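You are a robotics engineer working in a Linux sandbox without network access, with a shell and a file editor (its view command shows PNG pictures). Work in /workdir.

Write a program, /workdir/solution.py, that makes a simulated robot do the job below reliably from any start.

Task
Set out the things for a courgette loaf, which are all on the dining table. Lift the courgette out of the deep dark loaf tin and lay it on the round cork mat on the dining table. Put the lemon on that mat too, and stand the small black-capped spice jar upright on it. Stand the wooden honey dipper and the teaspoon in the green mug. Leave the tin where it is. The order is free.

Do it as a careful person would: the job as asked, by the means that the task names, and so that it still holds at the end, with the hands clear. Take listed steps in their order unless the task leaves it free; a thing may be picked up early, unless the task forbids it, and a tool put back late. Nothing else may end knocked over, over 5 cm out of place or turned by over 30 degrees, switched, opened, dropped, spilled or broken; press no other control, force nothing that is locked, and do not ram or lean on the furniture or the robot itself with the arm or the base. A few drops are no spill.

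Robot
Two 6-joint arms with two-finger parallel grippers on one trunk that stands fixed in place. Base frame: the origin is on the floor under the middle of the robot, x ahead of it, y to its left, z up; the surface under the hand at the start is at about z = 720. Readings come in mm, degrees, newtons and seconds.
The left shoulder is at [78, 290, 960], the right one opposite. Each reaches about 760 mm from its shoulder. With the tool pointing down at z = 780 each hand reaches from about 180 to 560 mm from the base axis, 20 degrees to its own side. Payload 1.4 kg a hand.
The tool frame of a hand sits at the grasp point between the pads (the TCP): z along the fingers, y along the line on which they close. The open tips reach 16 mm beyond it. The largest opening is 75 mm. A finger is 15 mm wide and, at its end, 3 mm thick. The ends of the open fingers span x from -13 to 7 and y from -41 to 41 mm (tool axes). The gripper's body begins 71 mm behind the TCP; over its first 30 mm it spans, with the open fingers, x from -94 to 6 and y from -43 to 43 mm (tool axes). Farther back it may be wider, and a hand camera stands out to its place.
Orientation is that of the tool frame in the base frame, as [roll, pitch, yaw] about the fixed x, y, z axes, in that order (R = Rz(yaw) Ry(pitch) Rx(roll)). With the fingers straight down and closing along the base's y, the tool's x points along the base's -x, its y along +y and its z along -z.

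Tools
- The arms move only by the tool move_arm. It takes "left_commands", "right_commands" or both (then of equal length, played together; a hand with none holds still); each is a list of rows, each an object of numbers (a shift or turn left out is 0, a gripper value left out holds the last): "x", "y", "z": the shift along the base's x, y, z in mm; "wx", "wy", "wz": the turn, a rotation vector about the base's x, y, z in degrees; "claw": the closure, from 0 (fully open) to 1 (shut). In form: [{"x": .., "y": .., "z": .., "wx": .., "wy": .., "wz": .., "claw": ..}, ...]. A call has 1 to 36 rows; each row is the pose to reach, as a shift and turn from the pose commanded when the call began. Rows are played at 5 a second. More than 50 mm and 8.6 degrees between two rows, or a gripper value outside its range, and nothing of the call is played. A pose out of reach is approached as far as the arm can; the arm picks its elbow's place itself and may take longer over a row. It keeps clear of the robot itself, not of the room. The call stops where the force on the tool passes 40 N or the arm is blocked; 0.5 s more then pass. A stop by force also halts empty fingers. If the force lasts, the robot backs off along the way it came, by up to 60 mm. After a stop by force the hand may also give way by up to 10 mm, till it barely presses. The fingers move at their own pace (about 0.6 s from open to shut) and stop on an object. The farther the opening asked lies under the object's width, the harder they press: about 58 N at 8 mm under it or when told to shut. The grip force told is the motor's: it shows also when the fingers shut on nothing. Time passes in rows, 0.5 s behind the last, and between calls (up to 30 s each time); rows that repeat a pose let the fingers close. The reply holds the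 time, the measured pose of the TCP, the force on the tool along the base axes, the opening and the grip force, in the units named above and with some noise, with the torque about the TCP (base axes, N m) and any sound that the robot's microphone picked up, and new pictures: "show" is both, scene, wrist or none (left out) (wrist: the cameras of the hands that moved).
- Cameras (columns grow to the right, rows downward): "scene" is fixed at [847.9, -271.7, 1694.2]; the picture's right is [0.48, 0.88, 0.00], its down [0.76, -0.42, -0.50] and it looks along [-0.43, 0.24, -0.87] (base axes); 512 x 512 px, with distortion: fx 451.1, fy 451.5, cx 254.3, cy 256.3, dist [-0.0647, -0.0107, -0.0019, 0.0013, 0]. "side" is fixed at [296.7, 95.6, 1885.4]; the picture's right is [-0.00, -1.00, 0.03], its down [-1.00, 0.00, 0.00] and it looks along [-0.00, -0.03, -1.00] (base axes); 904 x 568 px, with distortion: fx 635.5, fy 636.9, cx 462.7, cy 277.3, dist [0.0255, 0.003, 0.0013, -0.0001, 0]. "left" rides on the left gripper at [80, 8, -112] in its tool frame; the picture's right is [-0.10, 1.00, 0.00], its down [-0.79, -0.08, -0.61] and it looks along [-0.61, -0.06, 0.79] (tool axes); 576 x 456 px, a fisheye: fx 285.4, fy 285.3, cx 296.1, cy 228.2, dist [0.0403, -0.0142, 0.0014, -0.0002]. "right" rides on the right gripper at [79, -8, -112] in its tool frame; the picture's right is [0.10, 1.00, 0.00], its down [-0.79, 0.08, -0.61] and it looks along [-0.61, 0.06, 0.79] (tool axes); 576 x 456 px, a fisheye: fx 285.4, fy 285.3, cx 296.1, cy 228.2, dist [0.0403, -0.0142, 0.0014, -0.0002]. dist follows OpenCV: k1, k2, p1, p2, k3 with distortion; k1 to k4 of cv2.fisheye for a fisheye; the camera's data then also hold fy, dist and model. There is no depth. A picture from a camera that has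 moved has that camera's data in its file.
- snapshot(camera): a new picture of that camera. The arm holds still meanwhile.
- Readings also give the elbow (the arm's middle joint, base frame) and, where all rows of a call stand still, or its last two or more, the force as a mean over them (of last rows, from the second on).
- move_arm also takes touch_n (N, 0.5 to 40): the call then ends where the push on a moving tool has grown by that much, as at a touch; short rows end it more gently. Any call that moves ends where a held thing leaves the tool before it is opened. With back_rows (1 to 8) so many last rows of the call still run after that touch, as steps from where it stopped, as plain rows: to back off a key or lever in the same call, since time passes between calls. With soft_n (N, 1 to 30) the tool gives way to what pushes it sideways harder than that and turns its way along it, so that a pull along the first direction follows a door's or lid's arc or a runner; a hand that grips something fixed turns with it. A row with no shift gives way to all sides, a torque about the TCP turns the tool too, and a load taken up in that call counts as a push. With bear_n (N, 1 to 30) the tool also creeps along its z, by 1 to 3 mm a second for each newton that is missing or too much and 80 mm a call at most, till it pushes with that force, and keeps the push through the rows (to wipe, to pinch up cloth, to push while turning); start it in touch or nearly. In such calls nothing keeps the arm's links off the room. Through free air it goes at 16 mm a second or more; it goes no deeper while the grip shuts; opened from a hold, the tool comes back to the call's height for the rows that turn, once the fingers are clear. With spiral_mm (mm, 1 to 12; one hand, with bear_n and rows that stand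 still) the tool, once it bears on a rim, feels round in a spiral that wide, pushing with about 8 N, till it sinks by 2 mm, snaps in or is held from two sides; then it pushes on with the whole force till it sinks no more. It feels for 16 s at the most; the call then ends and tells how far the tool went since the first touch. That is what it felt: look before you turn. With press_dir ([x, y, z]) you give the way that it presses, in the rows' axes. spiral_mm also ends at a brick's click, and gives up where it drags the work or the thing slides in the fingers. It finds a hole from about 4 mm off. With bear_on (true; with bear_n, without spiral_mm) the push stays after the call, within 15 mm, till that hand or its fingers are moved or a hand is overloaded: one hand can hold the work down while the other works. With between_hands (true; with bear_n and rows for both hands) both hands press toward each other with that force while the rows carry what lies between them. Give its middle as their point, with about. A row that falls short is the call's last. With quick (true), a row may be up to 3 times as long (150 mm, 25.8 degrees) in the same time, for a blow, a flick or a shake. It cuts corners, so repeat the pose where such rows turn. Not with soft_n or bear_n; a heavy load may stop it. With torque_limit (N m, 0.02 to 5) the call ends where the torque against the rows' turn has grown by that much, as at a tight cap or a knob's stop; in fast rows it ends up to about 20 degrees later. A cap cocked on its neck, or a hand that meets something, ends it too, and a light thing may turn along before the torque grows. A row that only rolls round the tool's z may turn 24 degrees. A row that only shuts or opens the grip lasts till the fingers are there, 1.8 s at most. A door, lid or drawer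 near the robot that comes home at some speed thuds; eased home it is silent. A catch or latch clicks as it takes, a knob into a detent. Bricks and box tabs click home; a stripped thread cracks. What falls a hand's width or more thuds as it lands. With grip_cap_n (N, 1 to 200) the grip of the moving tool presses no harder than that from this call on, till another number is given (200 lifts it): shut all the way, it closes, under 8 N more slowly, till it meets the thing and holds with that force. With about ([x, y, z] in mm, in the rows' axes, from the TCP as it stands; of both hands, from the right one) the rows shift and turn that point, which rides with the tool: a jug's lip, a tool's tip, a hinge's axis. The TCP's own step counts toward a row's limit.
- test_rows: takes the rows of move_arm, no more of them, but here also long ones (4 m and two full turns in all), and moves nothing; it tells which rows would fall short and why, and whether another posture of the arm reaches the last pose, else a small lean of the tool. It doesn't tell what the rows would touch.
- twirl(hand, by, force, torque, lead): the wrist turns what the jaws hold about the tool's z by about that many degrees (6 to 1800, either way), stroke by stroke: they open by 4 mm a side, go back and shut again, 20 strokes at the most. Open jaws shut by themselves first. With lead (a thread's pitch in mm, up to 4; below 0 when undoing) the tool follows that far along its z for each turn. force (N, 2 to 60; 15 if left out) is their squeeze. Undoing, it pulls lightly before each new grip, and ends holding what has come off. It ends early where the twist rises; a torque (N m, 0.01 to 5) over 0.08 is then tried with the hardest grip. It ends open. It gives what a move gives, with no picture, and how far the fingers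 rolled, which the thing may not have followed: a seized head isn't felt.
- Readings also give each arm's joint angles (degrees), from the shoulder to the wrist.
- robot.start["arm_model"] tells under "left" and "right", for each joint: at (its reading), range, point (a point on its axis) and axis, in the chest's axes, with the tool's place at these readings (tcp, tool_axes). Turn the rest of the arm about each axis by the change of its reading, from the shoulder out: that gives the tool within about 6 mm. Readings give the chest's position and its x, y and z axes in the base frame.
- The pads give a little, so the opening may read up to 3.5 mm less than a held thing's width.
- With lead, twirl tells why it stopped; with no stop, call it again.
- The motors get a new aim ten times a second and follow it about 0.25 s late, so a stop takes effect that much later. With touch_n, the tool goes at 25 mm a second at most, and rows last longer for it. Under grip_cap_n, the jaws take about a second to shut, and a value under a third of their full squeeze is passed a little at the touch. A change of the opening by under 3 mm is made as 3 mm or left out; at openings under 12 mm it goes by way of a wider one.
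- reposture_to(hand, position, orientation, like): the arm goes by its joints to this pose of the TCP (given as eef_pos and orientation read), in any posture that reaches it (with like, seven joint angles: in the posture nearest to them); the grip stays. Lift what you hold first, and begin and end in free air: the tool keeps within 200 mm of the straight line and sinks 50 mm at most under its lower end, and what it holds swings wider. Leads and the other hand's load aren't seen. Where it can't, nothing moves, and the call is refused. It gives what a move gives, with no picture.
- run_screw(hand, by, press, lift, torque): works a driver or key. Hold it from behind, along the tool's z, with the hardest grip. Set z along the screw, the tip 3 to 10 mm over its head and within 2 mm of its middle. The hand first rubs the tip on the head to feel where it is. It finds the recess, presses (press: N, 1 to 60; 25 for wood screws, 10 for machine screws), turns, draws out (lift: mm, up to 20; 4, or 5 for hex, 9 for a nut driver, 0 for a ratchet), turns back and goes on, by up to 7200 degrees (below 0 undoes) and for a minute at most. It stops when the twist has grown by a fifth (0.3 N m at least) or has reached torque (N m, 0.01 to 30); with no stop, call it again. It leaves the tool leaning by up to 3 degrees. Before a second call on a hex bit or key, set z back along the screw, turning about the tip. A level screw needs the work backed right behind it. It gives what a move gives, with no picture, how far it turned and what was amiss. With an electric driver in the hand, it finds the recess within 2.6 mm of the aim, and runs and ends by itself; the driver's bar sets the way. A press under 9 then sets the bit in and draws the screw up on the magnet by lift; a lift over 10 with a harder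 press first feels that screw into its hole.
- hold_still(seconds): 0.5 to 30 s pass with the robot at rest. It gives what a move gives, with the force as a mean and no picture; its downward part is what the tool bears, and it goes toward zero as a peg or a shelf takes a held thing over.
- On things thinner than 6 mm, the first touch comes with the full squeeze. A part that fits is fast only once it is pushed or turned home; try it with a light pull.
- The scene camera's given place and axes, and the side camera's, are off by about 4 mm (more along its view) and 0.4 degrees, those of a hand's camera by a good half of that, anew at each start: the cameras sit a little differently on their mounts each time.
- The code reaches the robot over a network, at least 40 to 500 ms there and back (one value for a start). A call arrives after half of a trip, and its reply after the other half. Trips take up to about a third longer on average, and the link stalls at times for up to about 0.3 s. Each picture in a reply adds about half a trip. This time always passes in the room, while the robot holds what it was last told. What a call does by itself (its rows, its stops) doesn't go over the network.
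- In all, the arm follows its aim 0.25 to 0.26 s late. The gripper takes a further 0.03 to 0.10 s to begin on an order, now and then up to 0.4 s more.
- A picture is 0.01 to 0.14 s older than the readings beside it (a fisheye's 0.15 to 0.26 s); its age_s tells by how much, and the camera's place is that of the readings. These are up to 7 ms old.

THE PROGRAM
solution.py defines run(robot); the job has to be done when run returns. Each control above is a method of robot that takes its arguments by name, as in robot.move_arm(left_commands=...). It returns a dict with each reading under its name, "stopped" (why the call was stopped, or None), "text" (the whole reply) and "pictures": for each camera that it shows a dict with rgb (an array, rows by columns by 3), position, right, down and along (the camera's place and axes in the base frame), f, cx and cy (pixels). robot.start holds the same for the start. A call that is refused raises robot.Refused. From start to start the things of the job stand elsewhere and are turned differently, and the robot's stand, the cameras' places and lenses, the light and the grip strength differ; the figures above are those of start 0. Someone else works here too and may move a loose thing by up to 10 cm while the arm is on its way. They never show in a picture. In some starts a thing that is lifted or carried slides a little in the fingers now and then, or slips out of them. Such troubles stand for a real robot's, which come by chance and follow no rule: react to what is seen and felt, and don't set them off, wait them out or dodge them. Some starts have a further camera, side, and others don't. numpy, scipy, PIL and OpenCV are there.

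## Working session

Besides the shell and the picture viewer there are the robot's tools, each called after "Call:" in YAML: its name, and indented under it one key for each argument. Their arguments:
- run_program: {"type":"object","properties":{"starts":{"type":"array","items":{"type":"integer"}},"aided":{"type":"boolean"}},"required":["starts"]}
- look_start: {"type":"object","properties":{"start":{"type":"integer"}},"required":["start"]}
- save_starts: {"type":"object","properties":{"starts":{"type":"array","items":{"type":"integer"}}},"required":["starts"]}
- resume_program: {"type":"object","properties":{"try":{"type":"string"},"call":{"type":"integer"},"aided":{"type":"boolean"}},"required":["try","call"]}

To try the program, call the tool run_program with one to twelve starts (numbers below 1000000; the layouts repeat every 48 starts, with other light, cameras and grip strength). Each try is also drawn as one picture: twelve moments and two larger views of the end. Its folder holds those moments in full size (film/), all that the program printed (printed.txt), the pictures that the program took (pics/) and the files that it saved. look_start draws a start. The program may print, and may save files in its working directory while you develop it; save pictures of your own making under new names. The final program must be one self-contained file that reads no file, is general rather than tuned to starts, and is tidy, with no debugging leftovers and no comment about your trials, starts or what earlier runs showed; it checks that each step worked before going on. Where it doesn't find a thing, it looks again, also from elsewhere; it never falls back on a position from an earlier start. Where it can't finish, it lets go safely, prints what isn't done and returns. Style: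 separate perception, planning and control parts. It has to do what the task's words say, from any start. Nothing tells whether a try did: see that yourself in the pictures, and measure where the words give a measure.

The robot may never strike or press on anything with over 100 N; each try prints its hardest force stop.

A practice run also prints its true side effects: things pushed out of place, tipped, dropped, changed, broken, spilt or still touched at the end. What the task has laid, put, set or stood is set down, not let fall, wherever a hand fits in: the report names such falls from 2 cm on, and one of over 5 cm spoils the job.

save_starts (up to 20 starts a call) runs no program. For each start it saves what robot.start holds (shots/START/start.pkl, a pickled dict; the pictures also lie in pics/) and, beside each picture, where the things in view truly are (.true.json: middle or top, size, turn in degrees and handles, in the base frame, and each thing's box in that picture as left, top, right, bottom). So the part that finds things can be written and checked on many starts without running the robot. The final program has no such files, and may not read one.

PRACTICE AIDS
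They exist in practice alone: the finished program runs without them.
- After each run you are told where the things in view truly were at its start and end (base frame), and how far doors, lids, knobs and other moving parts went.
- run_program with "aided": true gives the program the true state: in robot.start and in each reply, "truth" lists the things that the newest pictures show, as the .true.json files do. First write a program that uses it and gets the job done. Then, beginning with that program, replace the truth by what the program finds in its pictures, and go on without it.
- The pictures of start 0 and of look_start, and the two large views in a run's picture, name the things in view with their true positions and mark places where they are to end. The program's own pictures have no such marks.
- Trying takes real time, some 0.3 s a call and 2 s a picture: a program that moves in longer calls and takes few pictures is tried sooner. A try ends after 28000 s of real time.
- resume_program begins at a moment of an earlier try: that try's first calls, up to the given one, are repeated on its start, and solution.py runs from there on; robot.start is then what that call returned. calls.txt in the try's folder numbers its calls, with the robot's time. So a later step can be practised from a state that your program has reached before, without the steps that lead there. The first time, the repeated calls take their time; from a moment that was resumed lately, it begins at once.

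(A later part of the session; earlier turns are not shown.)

```bash
cd /workdir/dev; cat parts/p1a_calibration.py parts/p1b_masks.py
```

```text
# ----------------------------------------------------------------------------
# Perception: where the cameras and the hands truly are
# ----------------------------------------------------------------------------

TABLE_RADIUS = 567.0
PATCH = 16


def blur(image, sigma):
    return cv2.GaussianBlur(image, (0, 0), sigma)


def grown(mask, pixels):
    """The mask widened, or narrowed if pixels is negative."""
    kernel = np.ones((2 * abs(pixels) + 1,) * 2, np.uint8)
    return (cv2.dilate if pixels > 0 else cv2.erode)(mask.astype(np.uint8), kernel) > 0


def sample(image, pixels):
    flat = np.asarray(pixels, np.float32).reshape(-1, pixels.shape[-2], 2)
    if not flat.size:
        return np.zeros(pixels.shape[:-1], np.float32)
    return cv2.remap(np.asarray(image, np.float32), flat, None, cv2.INTER_LINEAR).reshape(pixels.shape[:-1])


def masked_blur(image, mask, sigma):
    weight = mask.astype(np.float32)
    return blur(image * weight, sigma) / (blur(weight, sigma) + 1e-4)


def log_grey(rgb):
    return np.log(rgb.astype(np.float32).mean(-1) + 5)


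def log_colours(rgb, sigma):
    """Brightness, red against green and blue against green, as logarithms."""
    logs = np.log(blur(rgb.astype(np.float32), sigma) + 5)
    return np.stack([logs.mean(-1), logs[..., 0] - logs[..., 1], logs[..., 2] - logs[..., 1]], -1)


def bare_marble(rgb, table):
    """Those of the table's pixels that show nothing but its top, and their colour."""
    colours = log_colours(rgb, 1.0)
    if table.sum() < 200:
        return np.zeros_like(table), np.array([4.8, 0.0, 0.03])
    light = colours[..., 0]
    white = np.median(colours[table & (light >= np.median(light[table]))], 0)
    smooth = np.abs(blur(light, 0.7) - blur(light, 2.0)) < 0.035
    bare = table & smooth & (length(colours[..., 1:] - white[1:]) < 0.09) & (light > white[0] - 0.9)
    return grown(grown(bare, -3), 2), white


def texture(grey, mask, sigma):
    """The fine pattern within the mask, brought to an even contrast."""
    pattern = (masked_blur(grey, mask, sigma) - masked_blur(grey, mask, 7)) * mask
    return pattern / np.sqrt(blur(pattern * pattern, 10) + 0.006 ** 2)


def find_disc(camera, inside, radius, z):
    """The centre of the level disc that covers a mask best, refined on the picture's edges."""
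    x, y = np.meshgrid(np.arange(-400.0, 1800, 8), np.arange(-1200.0, 1200, 8))
    pixels = camera.project(np.stack([x, y, np.full_like(x, z)], -1))
    votes = (2 * sample(inside, pixels) - 1) * camera.shows(pixels)
    span = 8 * np.arange(-(radius // 8) - 6, radius // 8 + 7)
    away = np.hypot(*np.meshgrid(span, span))
    kernel = np.where(away < radius, 1.0, np.where(away < radius + 45, -1.5, 0.0))
    best = cv2.filter2D(votes, -1, kernel, borderType=cv2.BORDER_CONSTANT).argmax()
    centres = np.column_stack(grid(x.flat[best] + np.arange(-24, 25, 2), y.flat[best] + np.arange(-24, 25, 2), [0]))
    rim, normals = circle((0, 0), radius, z, 150)
    inner, outer = (camera.project(centres[:, None] + rim + side * normals) for side in (-4, 4))
    grey = blur(log_grey(camera.rgb), 1.5)
    step = np.abs(sample(grey, inner) - sample(grey, outer)) * camera.shows(inner) * camera.shows(outer)
    return centres[np.minimum(step, 0.25).sum(-1).argmax(), :2]


def find_mat_and_table(camera):
    """The middle of the round patch of cork, and that of the round top on which it lies."""
    colours = log_colours(camera.rgb, 2.0)
    warmth = colours[..., 1] - colours[..., 2]
    warmth = warmth - np.percentile(warmth, 15)
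    mat = find_disc(camera, (warmth > 0.22) & (warmth < 0.7), MAT_RADIUS - 3, MAT_Z)
    from_mat = length(camera.on_plane(camera.pixels(), MAT_Z)[..., :2] - mat)
    white = bare_marble(camera.rgb, (from_mat > MAT_RADIUS + 10) & (from_mat < MAT_RADIUS + 50))[1]
    marble = (length(colours[..., 1:] - white[1:]) < 0.055) & (colours[..., 0] > white[0] - 0.5)
    return mat, find_disc(camera, marble | (from_mat < MAT_RADIUS + 10), TABLE_RADIUS, TABLE_Z)


class Calibration:
    """A Kalman filter for the errors of the arms' readings and of the cameras' places.

    The scene camera's picture serves as a map of the table top. Each picture
    of a hand's camera is matched to that map, by the pattern of the marble and
    the cork and by the rims of the table and the mat."""

    ARM_SPREADS = {"offset": [1.0, 1.2, 1.5, 3.5, 2.5, 2.5], "gain": [0.3] * 6,
                   "sag": [0.01, 0.1, 0.2, 0.6, 0.5, 0.4], "wander": [0.1, 0.1, 0.12, 0.25, 0.25, 0.3],
                   "base": [11, 9, 8, 0.5, 1.1, 0.2], "mount": [2.0, 2.0, 2.4, 0.22, 0.22, 0.22]}
    USUAL_JOINTS = np.array([0.0, 20.0, 100.0, 30.0, 0.0, 0.0])

    def __init__(self):
        spreads = {"scene": [4, 4, 6, 0.4, 0.4, 0.4], "table": [8, 8, 8], "mat": [6, 6]}
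        spreads.update({(side, part): spread for side in SIDE for part, spread in self.ARM_SPREADS.items()})
        ends = np.cumsum([len(spread) for spread in spreads.values()])
        self.slots = {key: np.arange(end - len(spread), end) for (key, spread), end in zip(spreads.items(), ends)}
        self.state = np.zeros(ends[-1])
        self.covariance = np.diag(np.concatenate(list(spreads.values())) ** 2)
        self.load = dict.fromkeys(SIDE, 0.0)
        self.last_joints = dict.fromkeys(SIDE, self.USUAL_JOINTS)
        self.map = None

    def part(self, key, state=None):
        return (self.state if state is None else state)[self.slots[key]]

    def _likeness(self, side, q):
        return np.exp(-(length(q - self.last_joints[side]) / 40) ** 2)

    def _error_terms(self, side, q):
        return {"offset": 1.0, "gain": (q - self.USUAL_JOINTS) / 50, "wander": self._likeness(side, q),
                "sag": NOMINAL[side].torques(q, self.load[side])}

    def joint_error(self, side, q):
        """What has to be added to the joints' readings."""
        return sum(term * self.part((side, name)) for name, term in self._error_terms(side, q).items())

    def linkage(self, side, state=None):
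        return Linkage(side, self.part((side, "base"), state))

    def scene_camera(self, camera, state=None):
        return camera.at(camera.pose.nudged(self.part("scene", state)))

    def hand_camera(self, side, camera, q, state=None, terms=None):
        terms = terms or self._error_terms(side, q)
        error = sum(term * self.part((side, name), state) for name, term in terms.items())
        return camera.at(self.linkage(side, state).tool(q + error) * self.mounted(side, camera, q, state).pose)

    def mounted(self, side, camera, q, state=None):
        """A hand's camera in the frame of its tool."""
        given = NOMINAL[side].tool(q).inverse() * camera.pose
        return camera.at(given.nudged(self.part((side, "mount"), state)))

    def edge_room(self, xy):
        table = self.part("table")
        return table[2] - length(xy - table[:2])

    def ground(self, camera, state=None):
        """For each pixel, the point of the table or the mat behind it, and masks of these two."""
        pixels = camera.pixels()
        rays = camera.rays(pixels)
        step = rays / np.minimum(rays[..., 2:], -1e-3)
        points, cork = (camera.pose.p + step * (z - camera.pose.p[2]) for z in (TABLE_Z, MAT_Z))
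        from_mat = length(cork[..., :2] - self.part("mat", state))
        seen = camera.shows(pixels) & (rays[..., 2] < -0.25) & ~behind_beam(camera.pose.p, points)
        mat = seen & (from_mat < MAT_RADIUS - 20)
        table = seen & (from_mat > MAT_RADIUS + 8) & (self.edge_room(points[..., :2]) > 10)
        points[mat] = cork[mat]
        return points, table, mat

    def take_map(self, camera, hidden):
        """Finds the table and the mat in the scene camera's picture and keeps it as the map."""
        mat, table = find_mat_and_table(camera)
        self.state[self.slots["table"]] = [*table, TABLE_RADIUS]
        self.state[self.slots["mat"]] = mat
        self._filter(lambda state: self.scene_camera(camera, state), hidden, ["scene"])
        _, table, mat = self.ground(self.scene_camera(camera))
        self.map = camera, log_grey(camera.rgb), (bare_marble(camera.rgb, table & ~hidden)[0] | mat) & ~hidden

    def register(self, side, camera, q, hidden):
        """Learns from a picture of a hand's camera. Tells whether it matched the map."""
        wander, kept = self.slots[side, "wander"], 0.9 * self._likeness(side, q)
        self.state[wander] *= kept
        self.covariance[wander] *= kept
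        self.covariance[:, wander] *= kept
        self.covariance[wander, wander] += (1 - kept ** 2) * np.square(self.ARM_SPREADS["wander"])
        self.last_joints[side] = q
        terms = self._error_terms(side, q)
        scale = np.clip((camera.pose.p[2] - TABLE_Z) / 330, 0.4, 1)
        camera = camera.reduced(scale)
        hidden = cv2.resize(hidden.astype(np.float32), None, fx=scale, fy=scale, interpolation=cv2.INTER_AREA) > 0
        return self._filter(lambda state: self.hand_camera(side, camera, q, state, terms), hidden,
                            ["scene"] + [(side, part) for part in self.ARM_SPREADS])

    def _rims(self, state, eye):
        """Points on the rims of the table and the mat and on the beam's front edges, with their normals."""
        table = self.part("table", state)
        beam = BEAM_CENTRE + BEAM_HALF * np.column_stack(grid([1], np.linspace(-0.95, 0.95, 30), [-1, 1]))
        mat, outward = circle(self.part("mat", state), MAT_RADIUS, MAT_Z, 60)
        mat[:, 2] -= 3 + 3 * np.tanh(dot(eye - mat, outward) / 30)
        rims = circle(table, table[2], TABLE_Z, 240), (mat, outward), (beam, np.tile(X, (len(beam), 1)))
        return np.vstack([rim[0] for rim in rims]), np.vstack([rim[1] for rim in rims])

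    def _rim_cues(self, camera, state, hidden, reach):
        """Which points of the rims are in view, their normals in the picture, and
        how strong an edge lies at each step along these."""
        points, outward = self._rims(state, camera.pose.p)
        pixels = camera.project(points)
        tangents = unit(camera.project(points + np.cross(Z, outward)) - pixels)
        covered = (sample(grown(hidden, 3), pixels) > 0) | behind_beam(camera.pose.p, points)
        shown = np.flatnonzero(camera.shows(pixels, 6) & ~covered)
        normals = tangents[shown, ::-1] * [1, -1]
        grey = blur(camera.rgb.astype(np.float32).mean(-1), 0.8 + reach / 30)
        profile = sample(grey, pixels[shown, None] + np.arange(-reach - 1, reach + 2)[:, None] * normals[:, None])
        return shown, normals, np.abs(profile[:, 2:] - profile[:, :-2]) / (profile.mean(-1, keepdims=True) + 5)

    def _patch_cues(self, camera, state, hidden, reach):
        """Patches of the map (pixel and height), the directions in which each has a
        pattern, and how well it matches the picture at each shift."""
        patches, firmness, scores = [], [], []
        if self.map is not None:
            map_camera, map_grey, map_mask = self.map
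            points, table, mat = self.ground(camera, state)
            source = self.scene_camera(map_camera, state).project(points)
            known = (sample(map_mask, source) > 0.99) & (table | mat)
            bare, white = bare_marble(camera.rgb, grown(table | mat, reach) & ~hidden)
            warmth = (log_colours(camera.rgb, 1.5) - white) @ np.array([0, 1, -1])
            bare |= grown((warmth > 0.15) & (warmth < 0.6) & grown(mat, reach) & ~hidden, -4)
            margin = PATCH + reach
            expected = np.pad(texture(sample(map_grey, source), known, 1.0), PATCH)
            seen = np.pad(texture(log_grey(camera.rgb), bare, 1.5), margin)
            step = 8 + len(hidden) // 38
            for row, column in 8 + step * np.argwhere((known & bare)[8::step, 8::step]):
                patch = expected[row:row + 2 * PATCH + 1, column:column + 2 * PATCH + 1]
                if (patch * patch).mean() > 0.2:
                    window = seen[row:row + 2 * margin + 1, column:column + 2 * margin + 1]
                    scores.append(cv2.matchTemplate(window, patch, cv2.TM_CCORR) / patch.size)
                    slopes = np.reshape(np.gradient(patch)[::-1], (2, -1))
                    tensor = slopes @ slopes.T
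                    firmness.append(np.linalg.cholesky(2 * tensor / np.trace(tensor) + 1e-6 * np.eye(2)).T)
                    patches.append([*source[row, column], points[row, column, 2]])
        return (np.reshape(patches, (-1, 3)), np.reshape(firmness, (-1, 2, 2)),
                np.reshape(scores, (-1, 2 * reach + 1, 2 * reach + 1)))

    def _pixel_slopes(self, camera_for, state, slots, rims, patches):
        """How the rim points and the patches move in the picture with each value of the state."""
        def pixels(state):
            camera = camera_for(state)
            points = self._rims(state, camera.pose.p)[0][rims]
            if len(patches):
                on_table = self.scene_camera(self.map[0], state).on_plane(patches[:, :2], patches[:, 2])
                points = np.vstack([points, on_table])
            return camera.project(points)

        middle = pixels(state)
        slopes = np.zeros(middle.shape + state.shape)
        for slot in slots:
            slopes[..., slot] = (pixels(state + 0.01 * (np.arange(len(state)) == slot)) - middle) / 0.01
        return slopes[:len(rims)], slopes[len(rims):]

    def _modes(self, slopes):
        """The six likely changes of the state that move the picture most."""
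        root = np.linalg.cholesky(self.covariance)
        return root @ np.linalg.svd(slopes.reshape(-1, len(root)) @ root, full_matrices=False)[2][:6].T

    def _search(self, rim_slopes, edges, patch_slopes, scores, reach):
        """The change of the state under which most cues agree, by guided random sampling."""
        modes = self._modes(np.vstack([rim_slopes, patch_slopes.reshape(-1, len(self.state))]))
        edges = 0.4 * np.minimum(edges / 0.08, 1)
        random, mean, covariance = np.random.default_rng(0), np.zeros(6), 1.3 * np.eye(6)
        for count in [5000] + [1200] * 7:
            draws = random.multivariate_normal(mean, covariance, count)
            along, shifts = (np.clip(np.rint(slopes @ modes @ draws.T).astype(int) + reach, 0, 2 * reach)
                             for slopes in (rim_slopes, patch_slopes))
            value = (np.take_along_axis(edges, along, 1).sum(0) - 0.3 * dot(draws, draws)
                     + scores[np.arange(len(scores))[:, None], shifts[:, 1], shifts[:, 0]].sum(0))
            best = draws[np.argsort(-value)[:60]]
            mean, covariance = best[:15].mean(0), 1.5 * np.cov(best.T)
        return modes @ best[0]

    def _filter(self, camera_for, hidden, parts):
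        slots = np.concatenate([self.slots[key] for key in parts + ["table", "mat"]])
        state, information = self.state, np.linalg.inv(self.covariance)
        rims = self._rim_cues(camera_for(state), state, hidden, 1)[0]
        slopes = self._pixel_slopes(camera_for, state, slots, rims, np.zeros((0, 3)))[0]
        spread = np.sqrt(dot(slopes @ self.covariance, slopes).sum(-1))
        first = int(np.clip(2.5 * np.median(spread), 5, 48)) if len(rims) else 8
        for reach in [first, 6, 4] if first > 8 else [first, 4]:
            camera = camera_for(state)
            rims, normals, edges = self._rim_cues(camera, state, hidden, reach)
            patches, firmness, scores = self._patch_cues(camera, state, hidden, reach)
            if len(rims) + 2 * len(patches) < 20:
                return False
            rim_slopes, patch_slopes = self._pixel_slopes(camera_for, state, slots, rims, patches)
            rim_slopes = np.einsum("ni,nik->nk", normals, rim_slopes)
            if reach > 8:
                state = state + self._search(rim_slopes, edges, patch_slopes, scores, reach)
                continue
            rim_shifts, rim_found = peaks(edges, 0.05)
            patch_shifts, patch_found = peaks(scores, 0.15)
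            slopes = np.vstack([rim_slopes[rim_found], *(firmness @ patch_slopes)[patch_found]])
            shifts = np.append(rim_shifts[rim_found], apply(firmness, patch_shifts[:, ::-1])[patch_found])
            shifts, misses = shifts + slopes @ (state - self.state), shifts
            for scale in (3.0, 2.0, 1.2, 1.0, 1.0):
                weighted = slopes.T / (1 + (misses / scale) ** 2) / 2.0 ** 2
                covariance = np.linalg.inv(information + weighted @ slopes)
                change = covariance @ weighted @ shifts
                misses = shifts - slopes @ change
            state = self.state + change
        agreeing = (np.abs(misses) < 1.2).sum()
        if agreeing < max(0.4 * (len(rims) + 2 * len(patches)), 50 if first > 20 else 15):
            return False
        self.state, self.covariance = state, (covariance + covariance.T) / 2
        return True


def peaks(scores, least):
    """For each row or square of scores, where its peak lies from its middle, and whether it has one."""
    count, shape = len(scores), np.array(scores.shape[1:])
    best = np.column_stack(np.unravel_index(scores.reshape(count, shape.prod()).argmax(1), shape))
    inner = np.clip(best, 1, shape - 2)

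    def at(places):
        return scores[(np.arange(count), *places.T)]

    fine = [(at(inner - step) - at(inner + step)) / (2 * (at(inner - step) + at(inner + step)) - 4 * at(inner) - 1e-9)
            for step in np.eye(len(shape), dtype=int)]
    return inner + np.column_stack(fine) - shape // 2, (best == inner).all(1) & (at(best) > least)


def fill(mask, pixels, value=1):
    """Fills the convex hull of the pixels."""
    corners = np.rint(np.clip(pixels, -2000, 2000) * 16).astype(np.int32).reshape(-1, 2)
    cv2.fillConvexPoly(mask, cv2.convexHull(corners), value, cv2.LINE_8, 4)


def hand_mask(mounted, opening):
    """What its own hand hides from a camera, given in the tool's frame."""
    mask = np.zeros(mounted.rgb.shape[:2], np.uint8)
    for sign in (-1, 1):
        sections = mounted.project(finger_corners(opening, sign))
        for pair in zip(sections, sections[1:]):
            fill(mask, np.array(pair))
    mask[int(mounted.project(np.array([6.0, 0.0, -56.0]))[1]):] = 1
    return grown(mask, 4)


def arms_mask(camera, arms):
    """What the arms (linkage, joints and opening) hide from a camera."""
    mask = np.zeros(camera.rgb.shape[:2], np.uint8)
    for linkage, q, opening in arms:
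        elbow, wrist, tool = linkage.frames(q)
        centres, radii = linkage.balls(q)
        links = np.vstack([np.linspace(linkage.base.p, elbow, 6), np.linspace(elbow, wrist.p, 6)])
        centres, radii = np.vstack([centres, links]), np.append(radii, [55.0] * len(links))
        sizes = camera.focal[0] * radii / np.maximum((centres - camera.pose.p) @ camera.pose.R[:, 2], 60)
        for pixel, size in zip(np.clip(camera.project(centres), -2000, 2000), sizes):
            cv2.circle(mask, (round(pixel[0]), round(pixel[1])), int(size) + 2, 1, -1)
        for sign in (-1, 1):
            fill(mask, camera.project(tool.place(finger_corners(opening, sign).reshape(-1, 3))))
    return grown(mask, 1)
```

```bash
cd /workdir/dev; cat parts/p1c_stub.py parts/p1c_things.py parts/p3_control.py parts/p4_job.py
```

```text
TRUE_NAMES = {'courgette': 'courgette', 'round place mat': 'mat', 'lemon': 'lemon', 'jar of cinnamon': 'jar', 'honey dipper': 'dipper',
              'stoneware mug': 'mug', 'teaspoon': 'spoon', 'loaf tin': 'tin', 'orange': 'orange'}


class View:
    def __init__(self, camera, hidden):
        self.camera, self.hidden, self.truth = camera, hidden, _TRUTH[0]


class Scene:
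    def __init__(self, calibration):
        self.calibration = calibration
        self.things = {}
        self.looks = 0
        self.held = None
        self.start = _START[0]['truth']
        self.mat0 = np.array([t for t in self.start if 'mat' in t['name']][0]['centre'][:2])

    def edge_room(self, xy):
        return self.calibration.edge_room(xy)

    def in_tin(self, thing):
        tin = self.things["tin"]
        return (np.abs((thing.centre - tin.centre) @ tin.frame().R)[:2] < TIN_RIM[:2] - 10).all()

    def support(self, thing):
        if self.in_tin(thing):
            return TIN_BOTTOM
        return MAT_Z if length((thing.centre - self.things["mat"].centre)[:2]) < MAT_RADIUS else TABLE_Z

    def update(self, views):
        self.looks += 1
        shift = np.append(self.calibration.part("mat") - self.mat0, 0)
        for view in views:
            for t in (self.start if self.looks == 1 else []) + view.truth:
                n = TRUE_NAMES[t['name']]; c = np.array(t['centre']) + shift; z = t['foot_top_z'][0]
                if n == self.held:
                    continue
                if n == 'mug':
                    th = standing(n, c - 19.5 * heading(t['yaw']), t['yaw'])
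                elif n in ('mat', 'orange') or n == 'jar' and t['tilt'] < 20:
                    th = standing(n, c, 0.0, z)
                elif n in UTENSILS and t['foot_top_z'][1] > 800:
                    m = self.things['mug'].centre
                    d = unit((m - c) * [1, 1, 0]); e = np.arccos(min(1, (t['foot_top_z'][1] - z - 4) / 140))
                    th = Thing(n, c, d * np.sin(e) - Z * np.cos(e), np.cross(Z, d))
                else:
                    th = lying(n, c, t['yaw'], z)
                self.things[n] = th
        self.things.setdefault('tin', lying('tin', self.things['mat'].centre[:2] + [-140, 340], -90.0))
        self.things.setdefault('orange', standing('orange', self.things['tin'].centre[:2] + [330, -60]))

    def fit_load(self, load, tool, views):
        shift = np.append(self.calibration.part("mat") - self.mat0, 0)
        for t in [t for v in views for t in v.truth if TRUE_NAMES[t['name']] == load.name][:1]:
            centre = (np.array(t['centre']) + shift - tool.p) @ tool.R
            if length(centre - load.centre) > 70:
                return None
            return replace(load, centre=centre * [1, 0, 1] + load.centre * [0, 1, 0])
        return load

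    def is_done(self, name):
        t = self.things.get(name)
        if t is None:
            return False
        if name in UTENSILS:
            return t.axis[2] < -0.6 and length((t.centre - self.things['mug'].centre)[:2]) < 45
        return self.support(t) == MAT_Z and (name != 'jar' or t.upright)


# ----------------------------------------------------------------------------
# Perception: the things
# ----------------------------------------------------------------------------

# What a part of a thing shows: its telling colour, something else, or its hollow.
COLOURED, RIM, PLAIN, HOLLOW = 1, 2, 3, 4


def _pieces(name):
    """A thing as convex pieces (what each shows, its corners) in the order of painting."""
    ring = heading(np.arange(16) * 22.5)[:, [2, 0, 1]]
    if name == "tin":
        def slices(*levels):
            cuts = np.array([-1, -0.92, -0.3, 0.3, 0.92, 1])
            rounded = np.where(np.abs(cuts) == 1, 0.85, 1.0)
            sections = [[(cut * x, side * width * y, z) for x, y, z in levels for side in (-1, 1)]
                        for cut, width in zip(cuts, rounded)]
            return [np.vstack(pair) for pair in zip(sections, sections[1:])]
        floor, top = TIN_FLOOR + 2, TIN_FLOOR + TIN_FLARE
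        return ([(COLOURED, piece) for piece in slices((*floor, -TIN_RIM[2]), (*top + 2, TIN_RIM[2]))]
                + [(RIM, piece) for piece in slices(TIN_RIM, TIN_RIM - 4 * Z)]
                + [(HOLLOW, piece) for piece in slices((*top, TIN_RIM[2]))])
    rings = [along * X + radius * ring for along, radius in OUTLINES[name]]
    if name == "spoon":
        rings = [points * [1, 1, 0.3] + np.interp(points[0, 0], [-70, -48, 20, 47], [-3, -5, 4, 0]) * Z
                 for points in rings]
    pieces = [(COLOURED, np.vstack(pair)) for pair in zip(rings, rings[1:])]
    if name == "jar":
        pieces = [(PLAIN, points) for _, points in pieces[:-1]] + pieces[-1:]
    if name == "mug":
        knots = np.array([(28, 36, 0), *MUG_HANDLE * [1, 1, 0], (-22, 36, 0)])
        knobs = knots[:, None] + 5.5 * np.vstack([np.eye(3), -np.eye(3)])
        pieces += [(COLOURED, np.vstack(pair)) for pair in zip(knobs, knobs[1:])]
        pieces += [(HOLLOW, OUTLINES[name][-1, 0] * X + MUG_INNER_RADIUS * ring)]
    return pieces


PIECES = {name: _pieces(name) for name in [*OUTLINES, "tin"]}
CORNERS = {name: np.vstack([points for _, points in pieces]) for name, pieces in PIECES.items()}


def paint(thing, project, shape):
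    """A picture of what the thing's parts show."""
    image, pixels = np.zeros(shape[:2], np.uint8), project(thing.frame().place(CORNERS[thing.name]))
    for part, points in PIECES[thing.name]:
        fill(image, pixels[:len(points)], part)
        pixels = pixels[len(points):]
    return image


# ----------------------------------------------------------------------------
# Control
# ----------------------------------------------------------------------------

MOST_ROWS = 36
# Paces: the most that the tool shifts, that it turns and that a joint turns in one row.
FREE_PACE, LOADED_PACE, NEAR_PACE = (42.0, 7.5, 12.0), (30.0, 6.5, 9.0), (11.0, 3.5, 2.0)
FRICTION = np.array([0.1, 0.05, 0.1, 0.15, 0.1, 0.1])
FRICTION_PER_NM = np.array([0.0, 0.055, 0.08, 0.1, 0.1, 0.0])


class Setback(Exception):
    """A step did not work as planned."""


class Arm:
    """Drives one arm and its gripper. Poses and joint angles are the true ones,
    as far as the calibration knows them."""

    def __init__(self, robot, side, calibration):
        self.robot = robot
        self.side = side
        self.calibration = calibration
        self.reply = robot.start
        self.lag = np.zeros(6)
        self.load = None

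    @property
    def reading(self):
        axes = Rotation.from_euler("xyz", self.reply[f"{self.side}_orientation"], degrees=True).as_matrix()
        return Pose(np.array(self.reply[f"{self.side}_eef_pos"], float), axes)

    @property
    def motors(self):
        angles, mirror = self.reply[f"{self.side}_joint angles"], -SIDE[self.side]
        coarse = np.array([mirror * angles[0], angles[1], angles[3], angles[4],
                           mirror * (angles[5] - 90), mirror * angles[6]])
        fine = NOMINAL[self.side].joints(self.reading)
        return fine if (np.abs(fine - coarse) < 1).all() else coarse

    @property
    def joint_error(self):
        return self.calibration.joint_error(self.side, self.motors)

    @property
    def joints(self):
        return self.motors + self.joint_error

    @property
    def linkage(self):
        return self.calibration.linkage(self.side)

    @property
    def tool(self):
        return self.linkage.tool(self.joints)

    @property
    def opening(self):
        return self.reply[f"{self.side}_gripper_width"]

    def _call(self, rows, **options):
        try:
            self.reply = self.robot.move_arm(**{f"{self.side}_commands": rows}, **options)
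        except self.robot.Refused as refusal:
            raise Setback(f"a move was refused: {refusal}") from refusal
        if self.reply["stopped"]:
            raise Setback(f"a move was stopped: {self.reply['stopped']}")

    def _friction(self, motors):
        """The angles by which the joints trail their commands."""
        return FRICTION + FRICTION_PER_NM * np.abs(NOMINAL[self.side].torques(motors, 0.0))

    def _play(self, commands, opening=None, pressing=False):
        """Plays joint commands. In free air the lag behind them can only be friction's."""
        claw = {} if opening is None else {"claw": float(np.clip(1 - opening / FULL_OPENING, 0, 1))}
        while len(commands):
            origin, poses = NOMINAL[self.side].tool(self.motors + self.lag), NOMINAL[self.side].tool(commands)
            steps = np.hstack([poses.p - origin.p, rotation_vector(poses.R @ origin.R.T)])[:MOST_ROWS]
            count = np.append(length(steps[:, 3:]) < 160, False).argmin()
            self.lag = np.zeros(6)
            self._call([dict(zip(("x", "y", "z", "wx", "wy", "wz"), step.tolist()), **claw) for step in steps[:count]])
            most = np.inf if pressing else self._friction(self.motors) + 0.3
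            self.lag, commands = np.clip(commands[count - 1] - self.motors, -most, most), commands[count:]
            if length(self.reading.p - poses.p[count - 1]) > 60:
                raise Setback("the arm fell short of its aim")

    def follow(self, path, pace=None, opening=None, pressing=False):
        """Follows joint angles, with a soft start and stop. Each joint's command leads by its friction."""
        pace = pace or (FREE_PACE if self.load is None else LOADED_PACE)
        path = np.array([q - self.calibration.joint_error(self.side, q - self.joint_error) for q in path])
        path[0], lags = self.motors, [self.lag]
        for before, after in zip(path, path[1:]):
            band = self._friction(after)
            lags.append(np.clip(lags[-1] + 3 * (after - before), np.minimum(-band, lags[-1]), np.maximum(band, lags[-1])))
        path = path + lags
        poses = NOMINAL[self.side].tool(path)
        steps = [length(np.diff(poses.p, axis=0)), length(rotation_vector(poses.R[1:] @ transposed(poses.R[:-1]))),
                 np.abs(np.diff(path, axis=0)).max(1)]
        progress = np.append(0, np.cumsum((np.transpose(steps) / pace).max(1) + 1e-6))
        rows = np.arange(int(np.ceil(progress[-1])) + 2)
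        speeds = np.minimum(np.minimum(rows, rows[::-1]) + 0.5, 2)
        moments = progress[-1] * np.cumsum(speeds) / speeds.sum()
        self._play(np.column_stack([np.interp(moments, progress, q) for q in path.T]), opening, pressing)

    def straight(self, goal, opening=None, pressing=False):
        path = self.linkage.joints(self.tool.towards(goal, np.linspace(0, 1, 9)))
        path = path[np.isfinite(path).all(1)]
        if len(path) < 7:
            raise Setback("a pose is out of reach")
        self.follow(path, NEAR_PACE, opening, pressing)

    def settle(self, goal, within):
        """Goes straight to a pose and corrects what friction leaves. Returns what is still missing."""
        for attempt in range(6):
            self.straight(goal)
            if length(goal.p - self.tool.p) < within + 0.6 * attempt:
                break
        return goal.p - self.tool.p

    def land(self, goal):
        """Sinks through a pose till what the hand holds bears it up. Tells whether it did."""
        for depth in (9.0, 18.0):
            self.straight(goal.shifted(-depth * Z), pressing=True)
            if self.tool.p[2] > goal.p[2] - depth + 4:
                self.relax()
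                return True
        return False

    def relax(self):
        """Takes back what the command lies beyond the arm."""
        self._play(self.motors[None])

    def pinch(self, force):
        """Shuts the fingers while their tips bear on the table."""
        self._call([{"z": 0.0}] * 6 + [{"claw": 1.0}] * 6, bear_n=3, press_dir=[0, 0, -1], grip_cap_n=force)

    def grip(self, force):
        self._call([{"claw": 1.0}] * 4, grip_cap_n=force)

    def open(self, opening):
        self._call([{"claw": 1 - opening / FULL_OPENING}] * 2)


# ----------------------------------------------------------------------------
# The job
# ----------------------------------------------------------------------------

USUAL_SIDE = {"courgette": "right", "lemon": "right", "jar": "right", "spoon": "left", "dipper": "left"}
OTHER_SIDE = {"left": "right", "right": "left"}
GRIP_FORCE = {"courgette": 35, "lemon": 30, "jar": 35, "spoon": 60, "dipper": 60}
HELD_WIDTH = {"courgette": (28, 52), "lemon": (42, 70), "jar": (30, 52), "spoon": (0.4, 16), "dipper": (3, 16)}
MASS = {"courgette": 0.25, "lemon": 0.11, "jar": 0.1, "spoon": 0.02, "dipper": 0.02}
SURVEY = {"left": [(540, 260), (400, 60), (270, 200)], "right": [(500, -160), (470, 60), (270, -20)]}
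PARKED = np.array([60.0, -5, 95, 80, 0, 0])


class Job:
    def __init__(self, robot):
        self.robot = robot
        self.calibration = Calibration()
        self.arms = {side: Arm(robot, side, self.calibration) for side in SIDE}
        self.scene = Scene(self.calibration)

    def view(self, name):
        camera = Camera(self.robot.snapshot(camera=name)["pictures"][name])
        others = [(arm.linkage, arm.joints, arm.opening) for arm in self.arms.values() if arm.side != name]
        if name == "scene":
            hidden = arms_mask(self.calibration.scene_camera(camera), others)
            if self.calibration.map is None:
                self.calibration.take_map(camera, hidden)
            return View(self.calibration.scene_camera(camera), hidden)
        arm = self.arms[name]
        hidden = (hand_mask(self.calibration.mounted(name, camera, arm.motors), arm.opening)
                  | arms_mask(self.calibration.hand_camera(name, camera, arm.motors), others))
        self.calibration.register(name, camera, arm.motors, hidden)
        return View(self.calibration.hand_camera(name, camera, arm.motors), hidden)

    def look(self, *names):
        views = [self.view(name) for name in names]
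        self.scene.update(views)
        return views

    def planner(self, arm):
        other = self.arms[OTHER_SIDE[arm.side]]
        elbow, wrist, tool = other.linkage.frames(other.joints)
        parts = [Capsule(other.linkage.base.p, elbow, 60), Capsule(elbow, wrist.p, 60),
                 Capsule(wrist.p, tool.p, 60), Capsule(*tool.place(np.array([[-75.0, 0, -90], [80, 0, -120]])), 45)]
        return Planner(arm.linkage, arm.joint_error, self.scene, parts)

    def travel(self, arm, goal, opening=None):
        path = self.planner(arm).path(arm.joints, goal, max(arm.opening, opening or 0), arm.load)
        if path is None:
            raise Setback("there is no free way")
        arm.follow(path, opening=opening)

    def park(self, arm):
        goal = PARKED * [SIDE[arm.side], 1, 1, 1, 1, 1]
        if length(goal - arm.motors) > 5:
            self.travel(arm, goal + arm.joint_error, FULL_OPENING)

    def visit(self, arm, target, distance, **wishes):
        q = self.planner(arm).viewpoint(arm.joints, target, distance, **wishes)
        if q is None:
            raise Setback("there is no viewpoint")
        self.park(self.arms[OTHER_SIDE[arm.side]])
        self.travel(arm, q, FULL_OPENING)
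        return self.look(arm.side)

    def survey(self):
        for arm in self.arms.values():
            self.park(arm)
        self.look("scene")
        for arm in self.arms.values():
            self.park(self.arms[OTHER_SIDE[arm.side]])
            for xy in SURVEY[arm.side]:
                self.visit(arm, np.array([*xy, TABLE_Z]), 340)

    def choose(self, name):
        """An arm and a grasp that get the thing to its goal, else one that gets it to a better place."""
        thing = self.scene.things[name]
        for spots in (Planner.goal_spots, Planner.spots_on_table):
            for side in (USUAL_SIDE[name], OTHER_SIDE[USUAL_SIDE[name]]):
                self.park(self.arms[OTHER_SIDE[side]])
                planner = self.planner(self.arms[side])
                grasp, _, _ = planner.pick_and_place(thing, planner.grasps(thing), spots(planner, thing))
                if grasp is not None:
                    return self.arms[side], grasp
        raise Setback("it can't be reached")

    def aim_anew(self, arm, name, grasp):
        """Looks at the thing from where the hand is and adapts the grasp to what is seen."""
        before = self.scene.things[name]
        self.look(arm.side)
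        seen = self.scene.things.get(name)
        if seen is None or length(seen.ends() - before.ends()).max() > 18:
            raise Setback("it isn't where it was")
        grasp = self.planner(arm).regrasp(grasp, before, seen)
        if grasp is None:
            raise Setback("there is no room for the hand")
        return grasp

    def take(self, arm, name, grasp):
        self.travel(arm, arm.linkage.joints(grasp.backed(HOVER)), grasp.opening)
        grasp = self.aim_anew(arm, name, grasp)
        arm.settle(grasp.backed(30), 2.5)
        grasp = self.aim_anew(arm, name, grasp)
        above = 5 * Z * (name in UTENSILS)
        arm.settle(grasp.tool.shifted(above), 2.5)
        grasp = self.aim_anew(arm, name, grasp)
        if length(grasp.tool.p + above - arm.tool.p) > 4:
            arm.settle(grasp.tool.shifted(above), 2.5)
        (arm.pinch if name in UTENSILS else arm.grip)(GRIP_FORCE[name])
        planned = Thing.at(name, grasp.hold.inverse())
        drift = (grasp.tool.p - arm.tool.p) @ arm.tool.R * [1, 0, 1]
        if not self.holds(arm, name):
            raise Setback("the fingers didn't get it")
        arm.load = replace(planned, centre=planned.centre + drift)
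        self.scene.held = name
        del self.scene.things[name]
        self.calibration.load[arm.side] = MASS[name]
        arm.settle(arm.tool.shifted(grasp.lift), 6)
        self.check_load(arm)

    @staticmethod
    def holds(arm, name):
        return HELD_WIDTH[name][0] < arm.opening < HELD_WIDTH[name][1]

    def check_load(self, arm):
        """Makes sure that the thing is still in the hand, and finds how it sits there."""
        views = self.look(arm.side, "scene")
        load = self.holds(arm, arm.load.name) and self.scene.fit_load(arm.load, arm.tool, views)
        if not load:
            self.unload(arm)
            raise Setback("it slipped from the fingers")
        arm.load = load

    def unload(self, arm):
        arm.load = self.scene.held = None
        self.calibration.load[arm.side] = 0.0

    def put(self, arm):
        name = arm.load.name
        planner = self.planner(arm)
        spot = planner.place(arm.load, arm.joints, planner.goal_spots(arm.load))
        in_mug = spot is not None and name in UTENSILS
        if spot is None:
            spot = planner.place(arm.load, arm.joints, planner.spots_on_table(arm.load))
        if spot is None:
            raise Setback("there is no place for it")
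        self.travel(arm, arm.linkage.joints((spot.frame * arm.load.frame().inverse()).shifted(spot.entry)))
        self.check_load(arm)
        tool = spot.frame * arm.load.frame().inverse()
        if in_mug:
            arm.settle(tool.shifted(spot.entry), 2.5)
            arm.straight(tool.shifted(0.6 * spot.entry))
            self.check_load(arm)
            arm.settle(tool, 2.5)
        else:
            arm.settle(tool.shifted(8 * Z), 3)
            arm.land(tool)
        self.scene.things[name] = arm.load.moved(arm.tool)
        self.unload(arm)
        tool = arm.tool
        arm.open(release_opening(name))
        arm.straight(tool.shifted(-HOVER * tool.R[:, 2]))
        self.look(arm.side, "scene")

    def recover(self, arm):
        if arm.load is not None and not self.holds(arm, arm.load.name):
            self.unload(arm)
        if arm.load is not None:
            try:
                self.check_load(arm)
                return self.put(arm)
            except Setback:
                self.unload(arm)
        if arm.opening < 20:
            arm.open(26)
        arm.straight(arm.tool.shifted(-30 * arm.tool.R[:, 2]))
        self.look(arm.side, "scene")

    def run(self):
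        self.survey()
        for _ in range(2):
            for name in USUAL_SIDE:
                for _ in range(3):
                    arm = None
                    try:
                        if not self.scene.is_done(name):
                            arm, grasp = self.choose(name)
                            self.take(arm, name, grasp)
                            self.put(arm)
                    except Setback:
                        if arm is None:
                            break
                        self.recover(arm)
        for arm in self.arms.values():
            self.park(arm)
        self.look("scene")
        print("not done:", [name for name in USUAL_SIDE if not self.scene.is_done(name)])


def run(robot):
    Job(robot).run()
```

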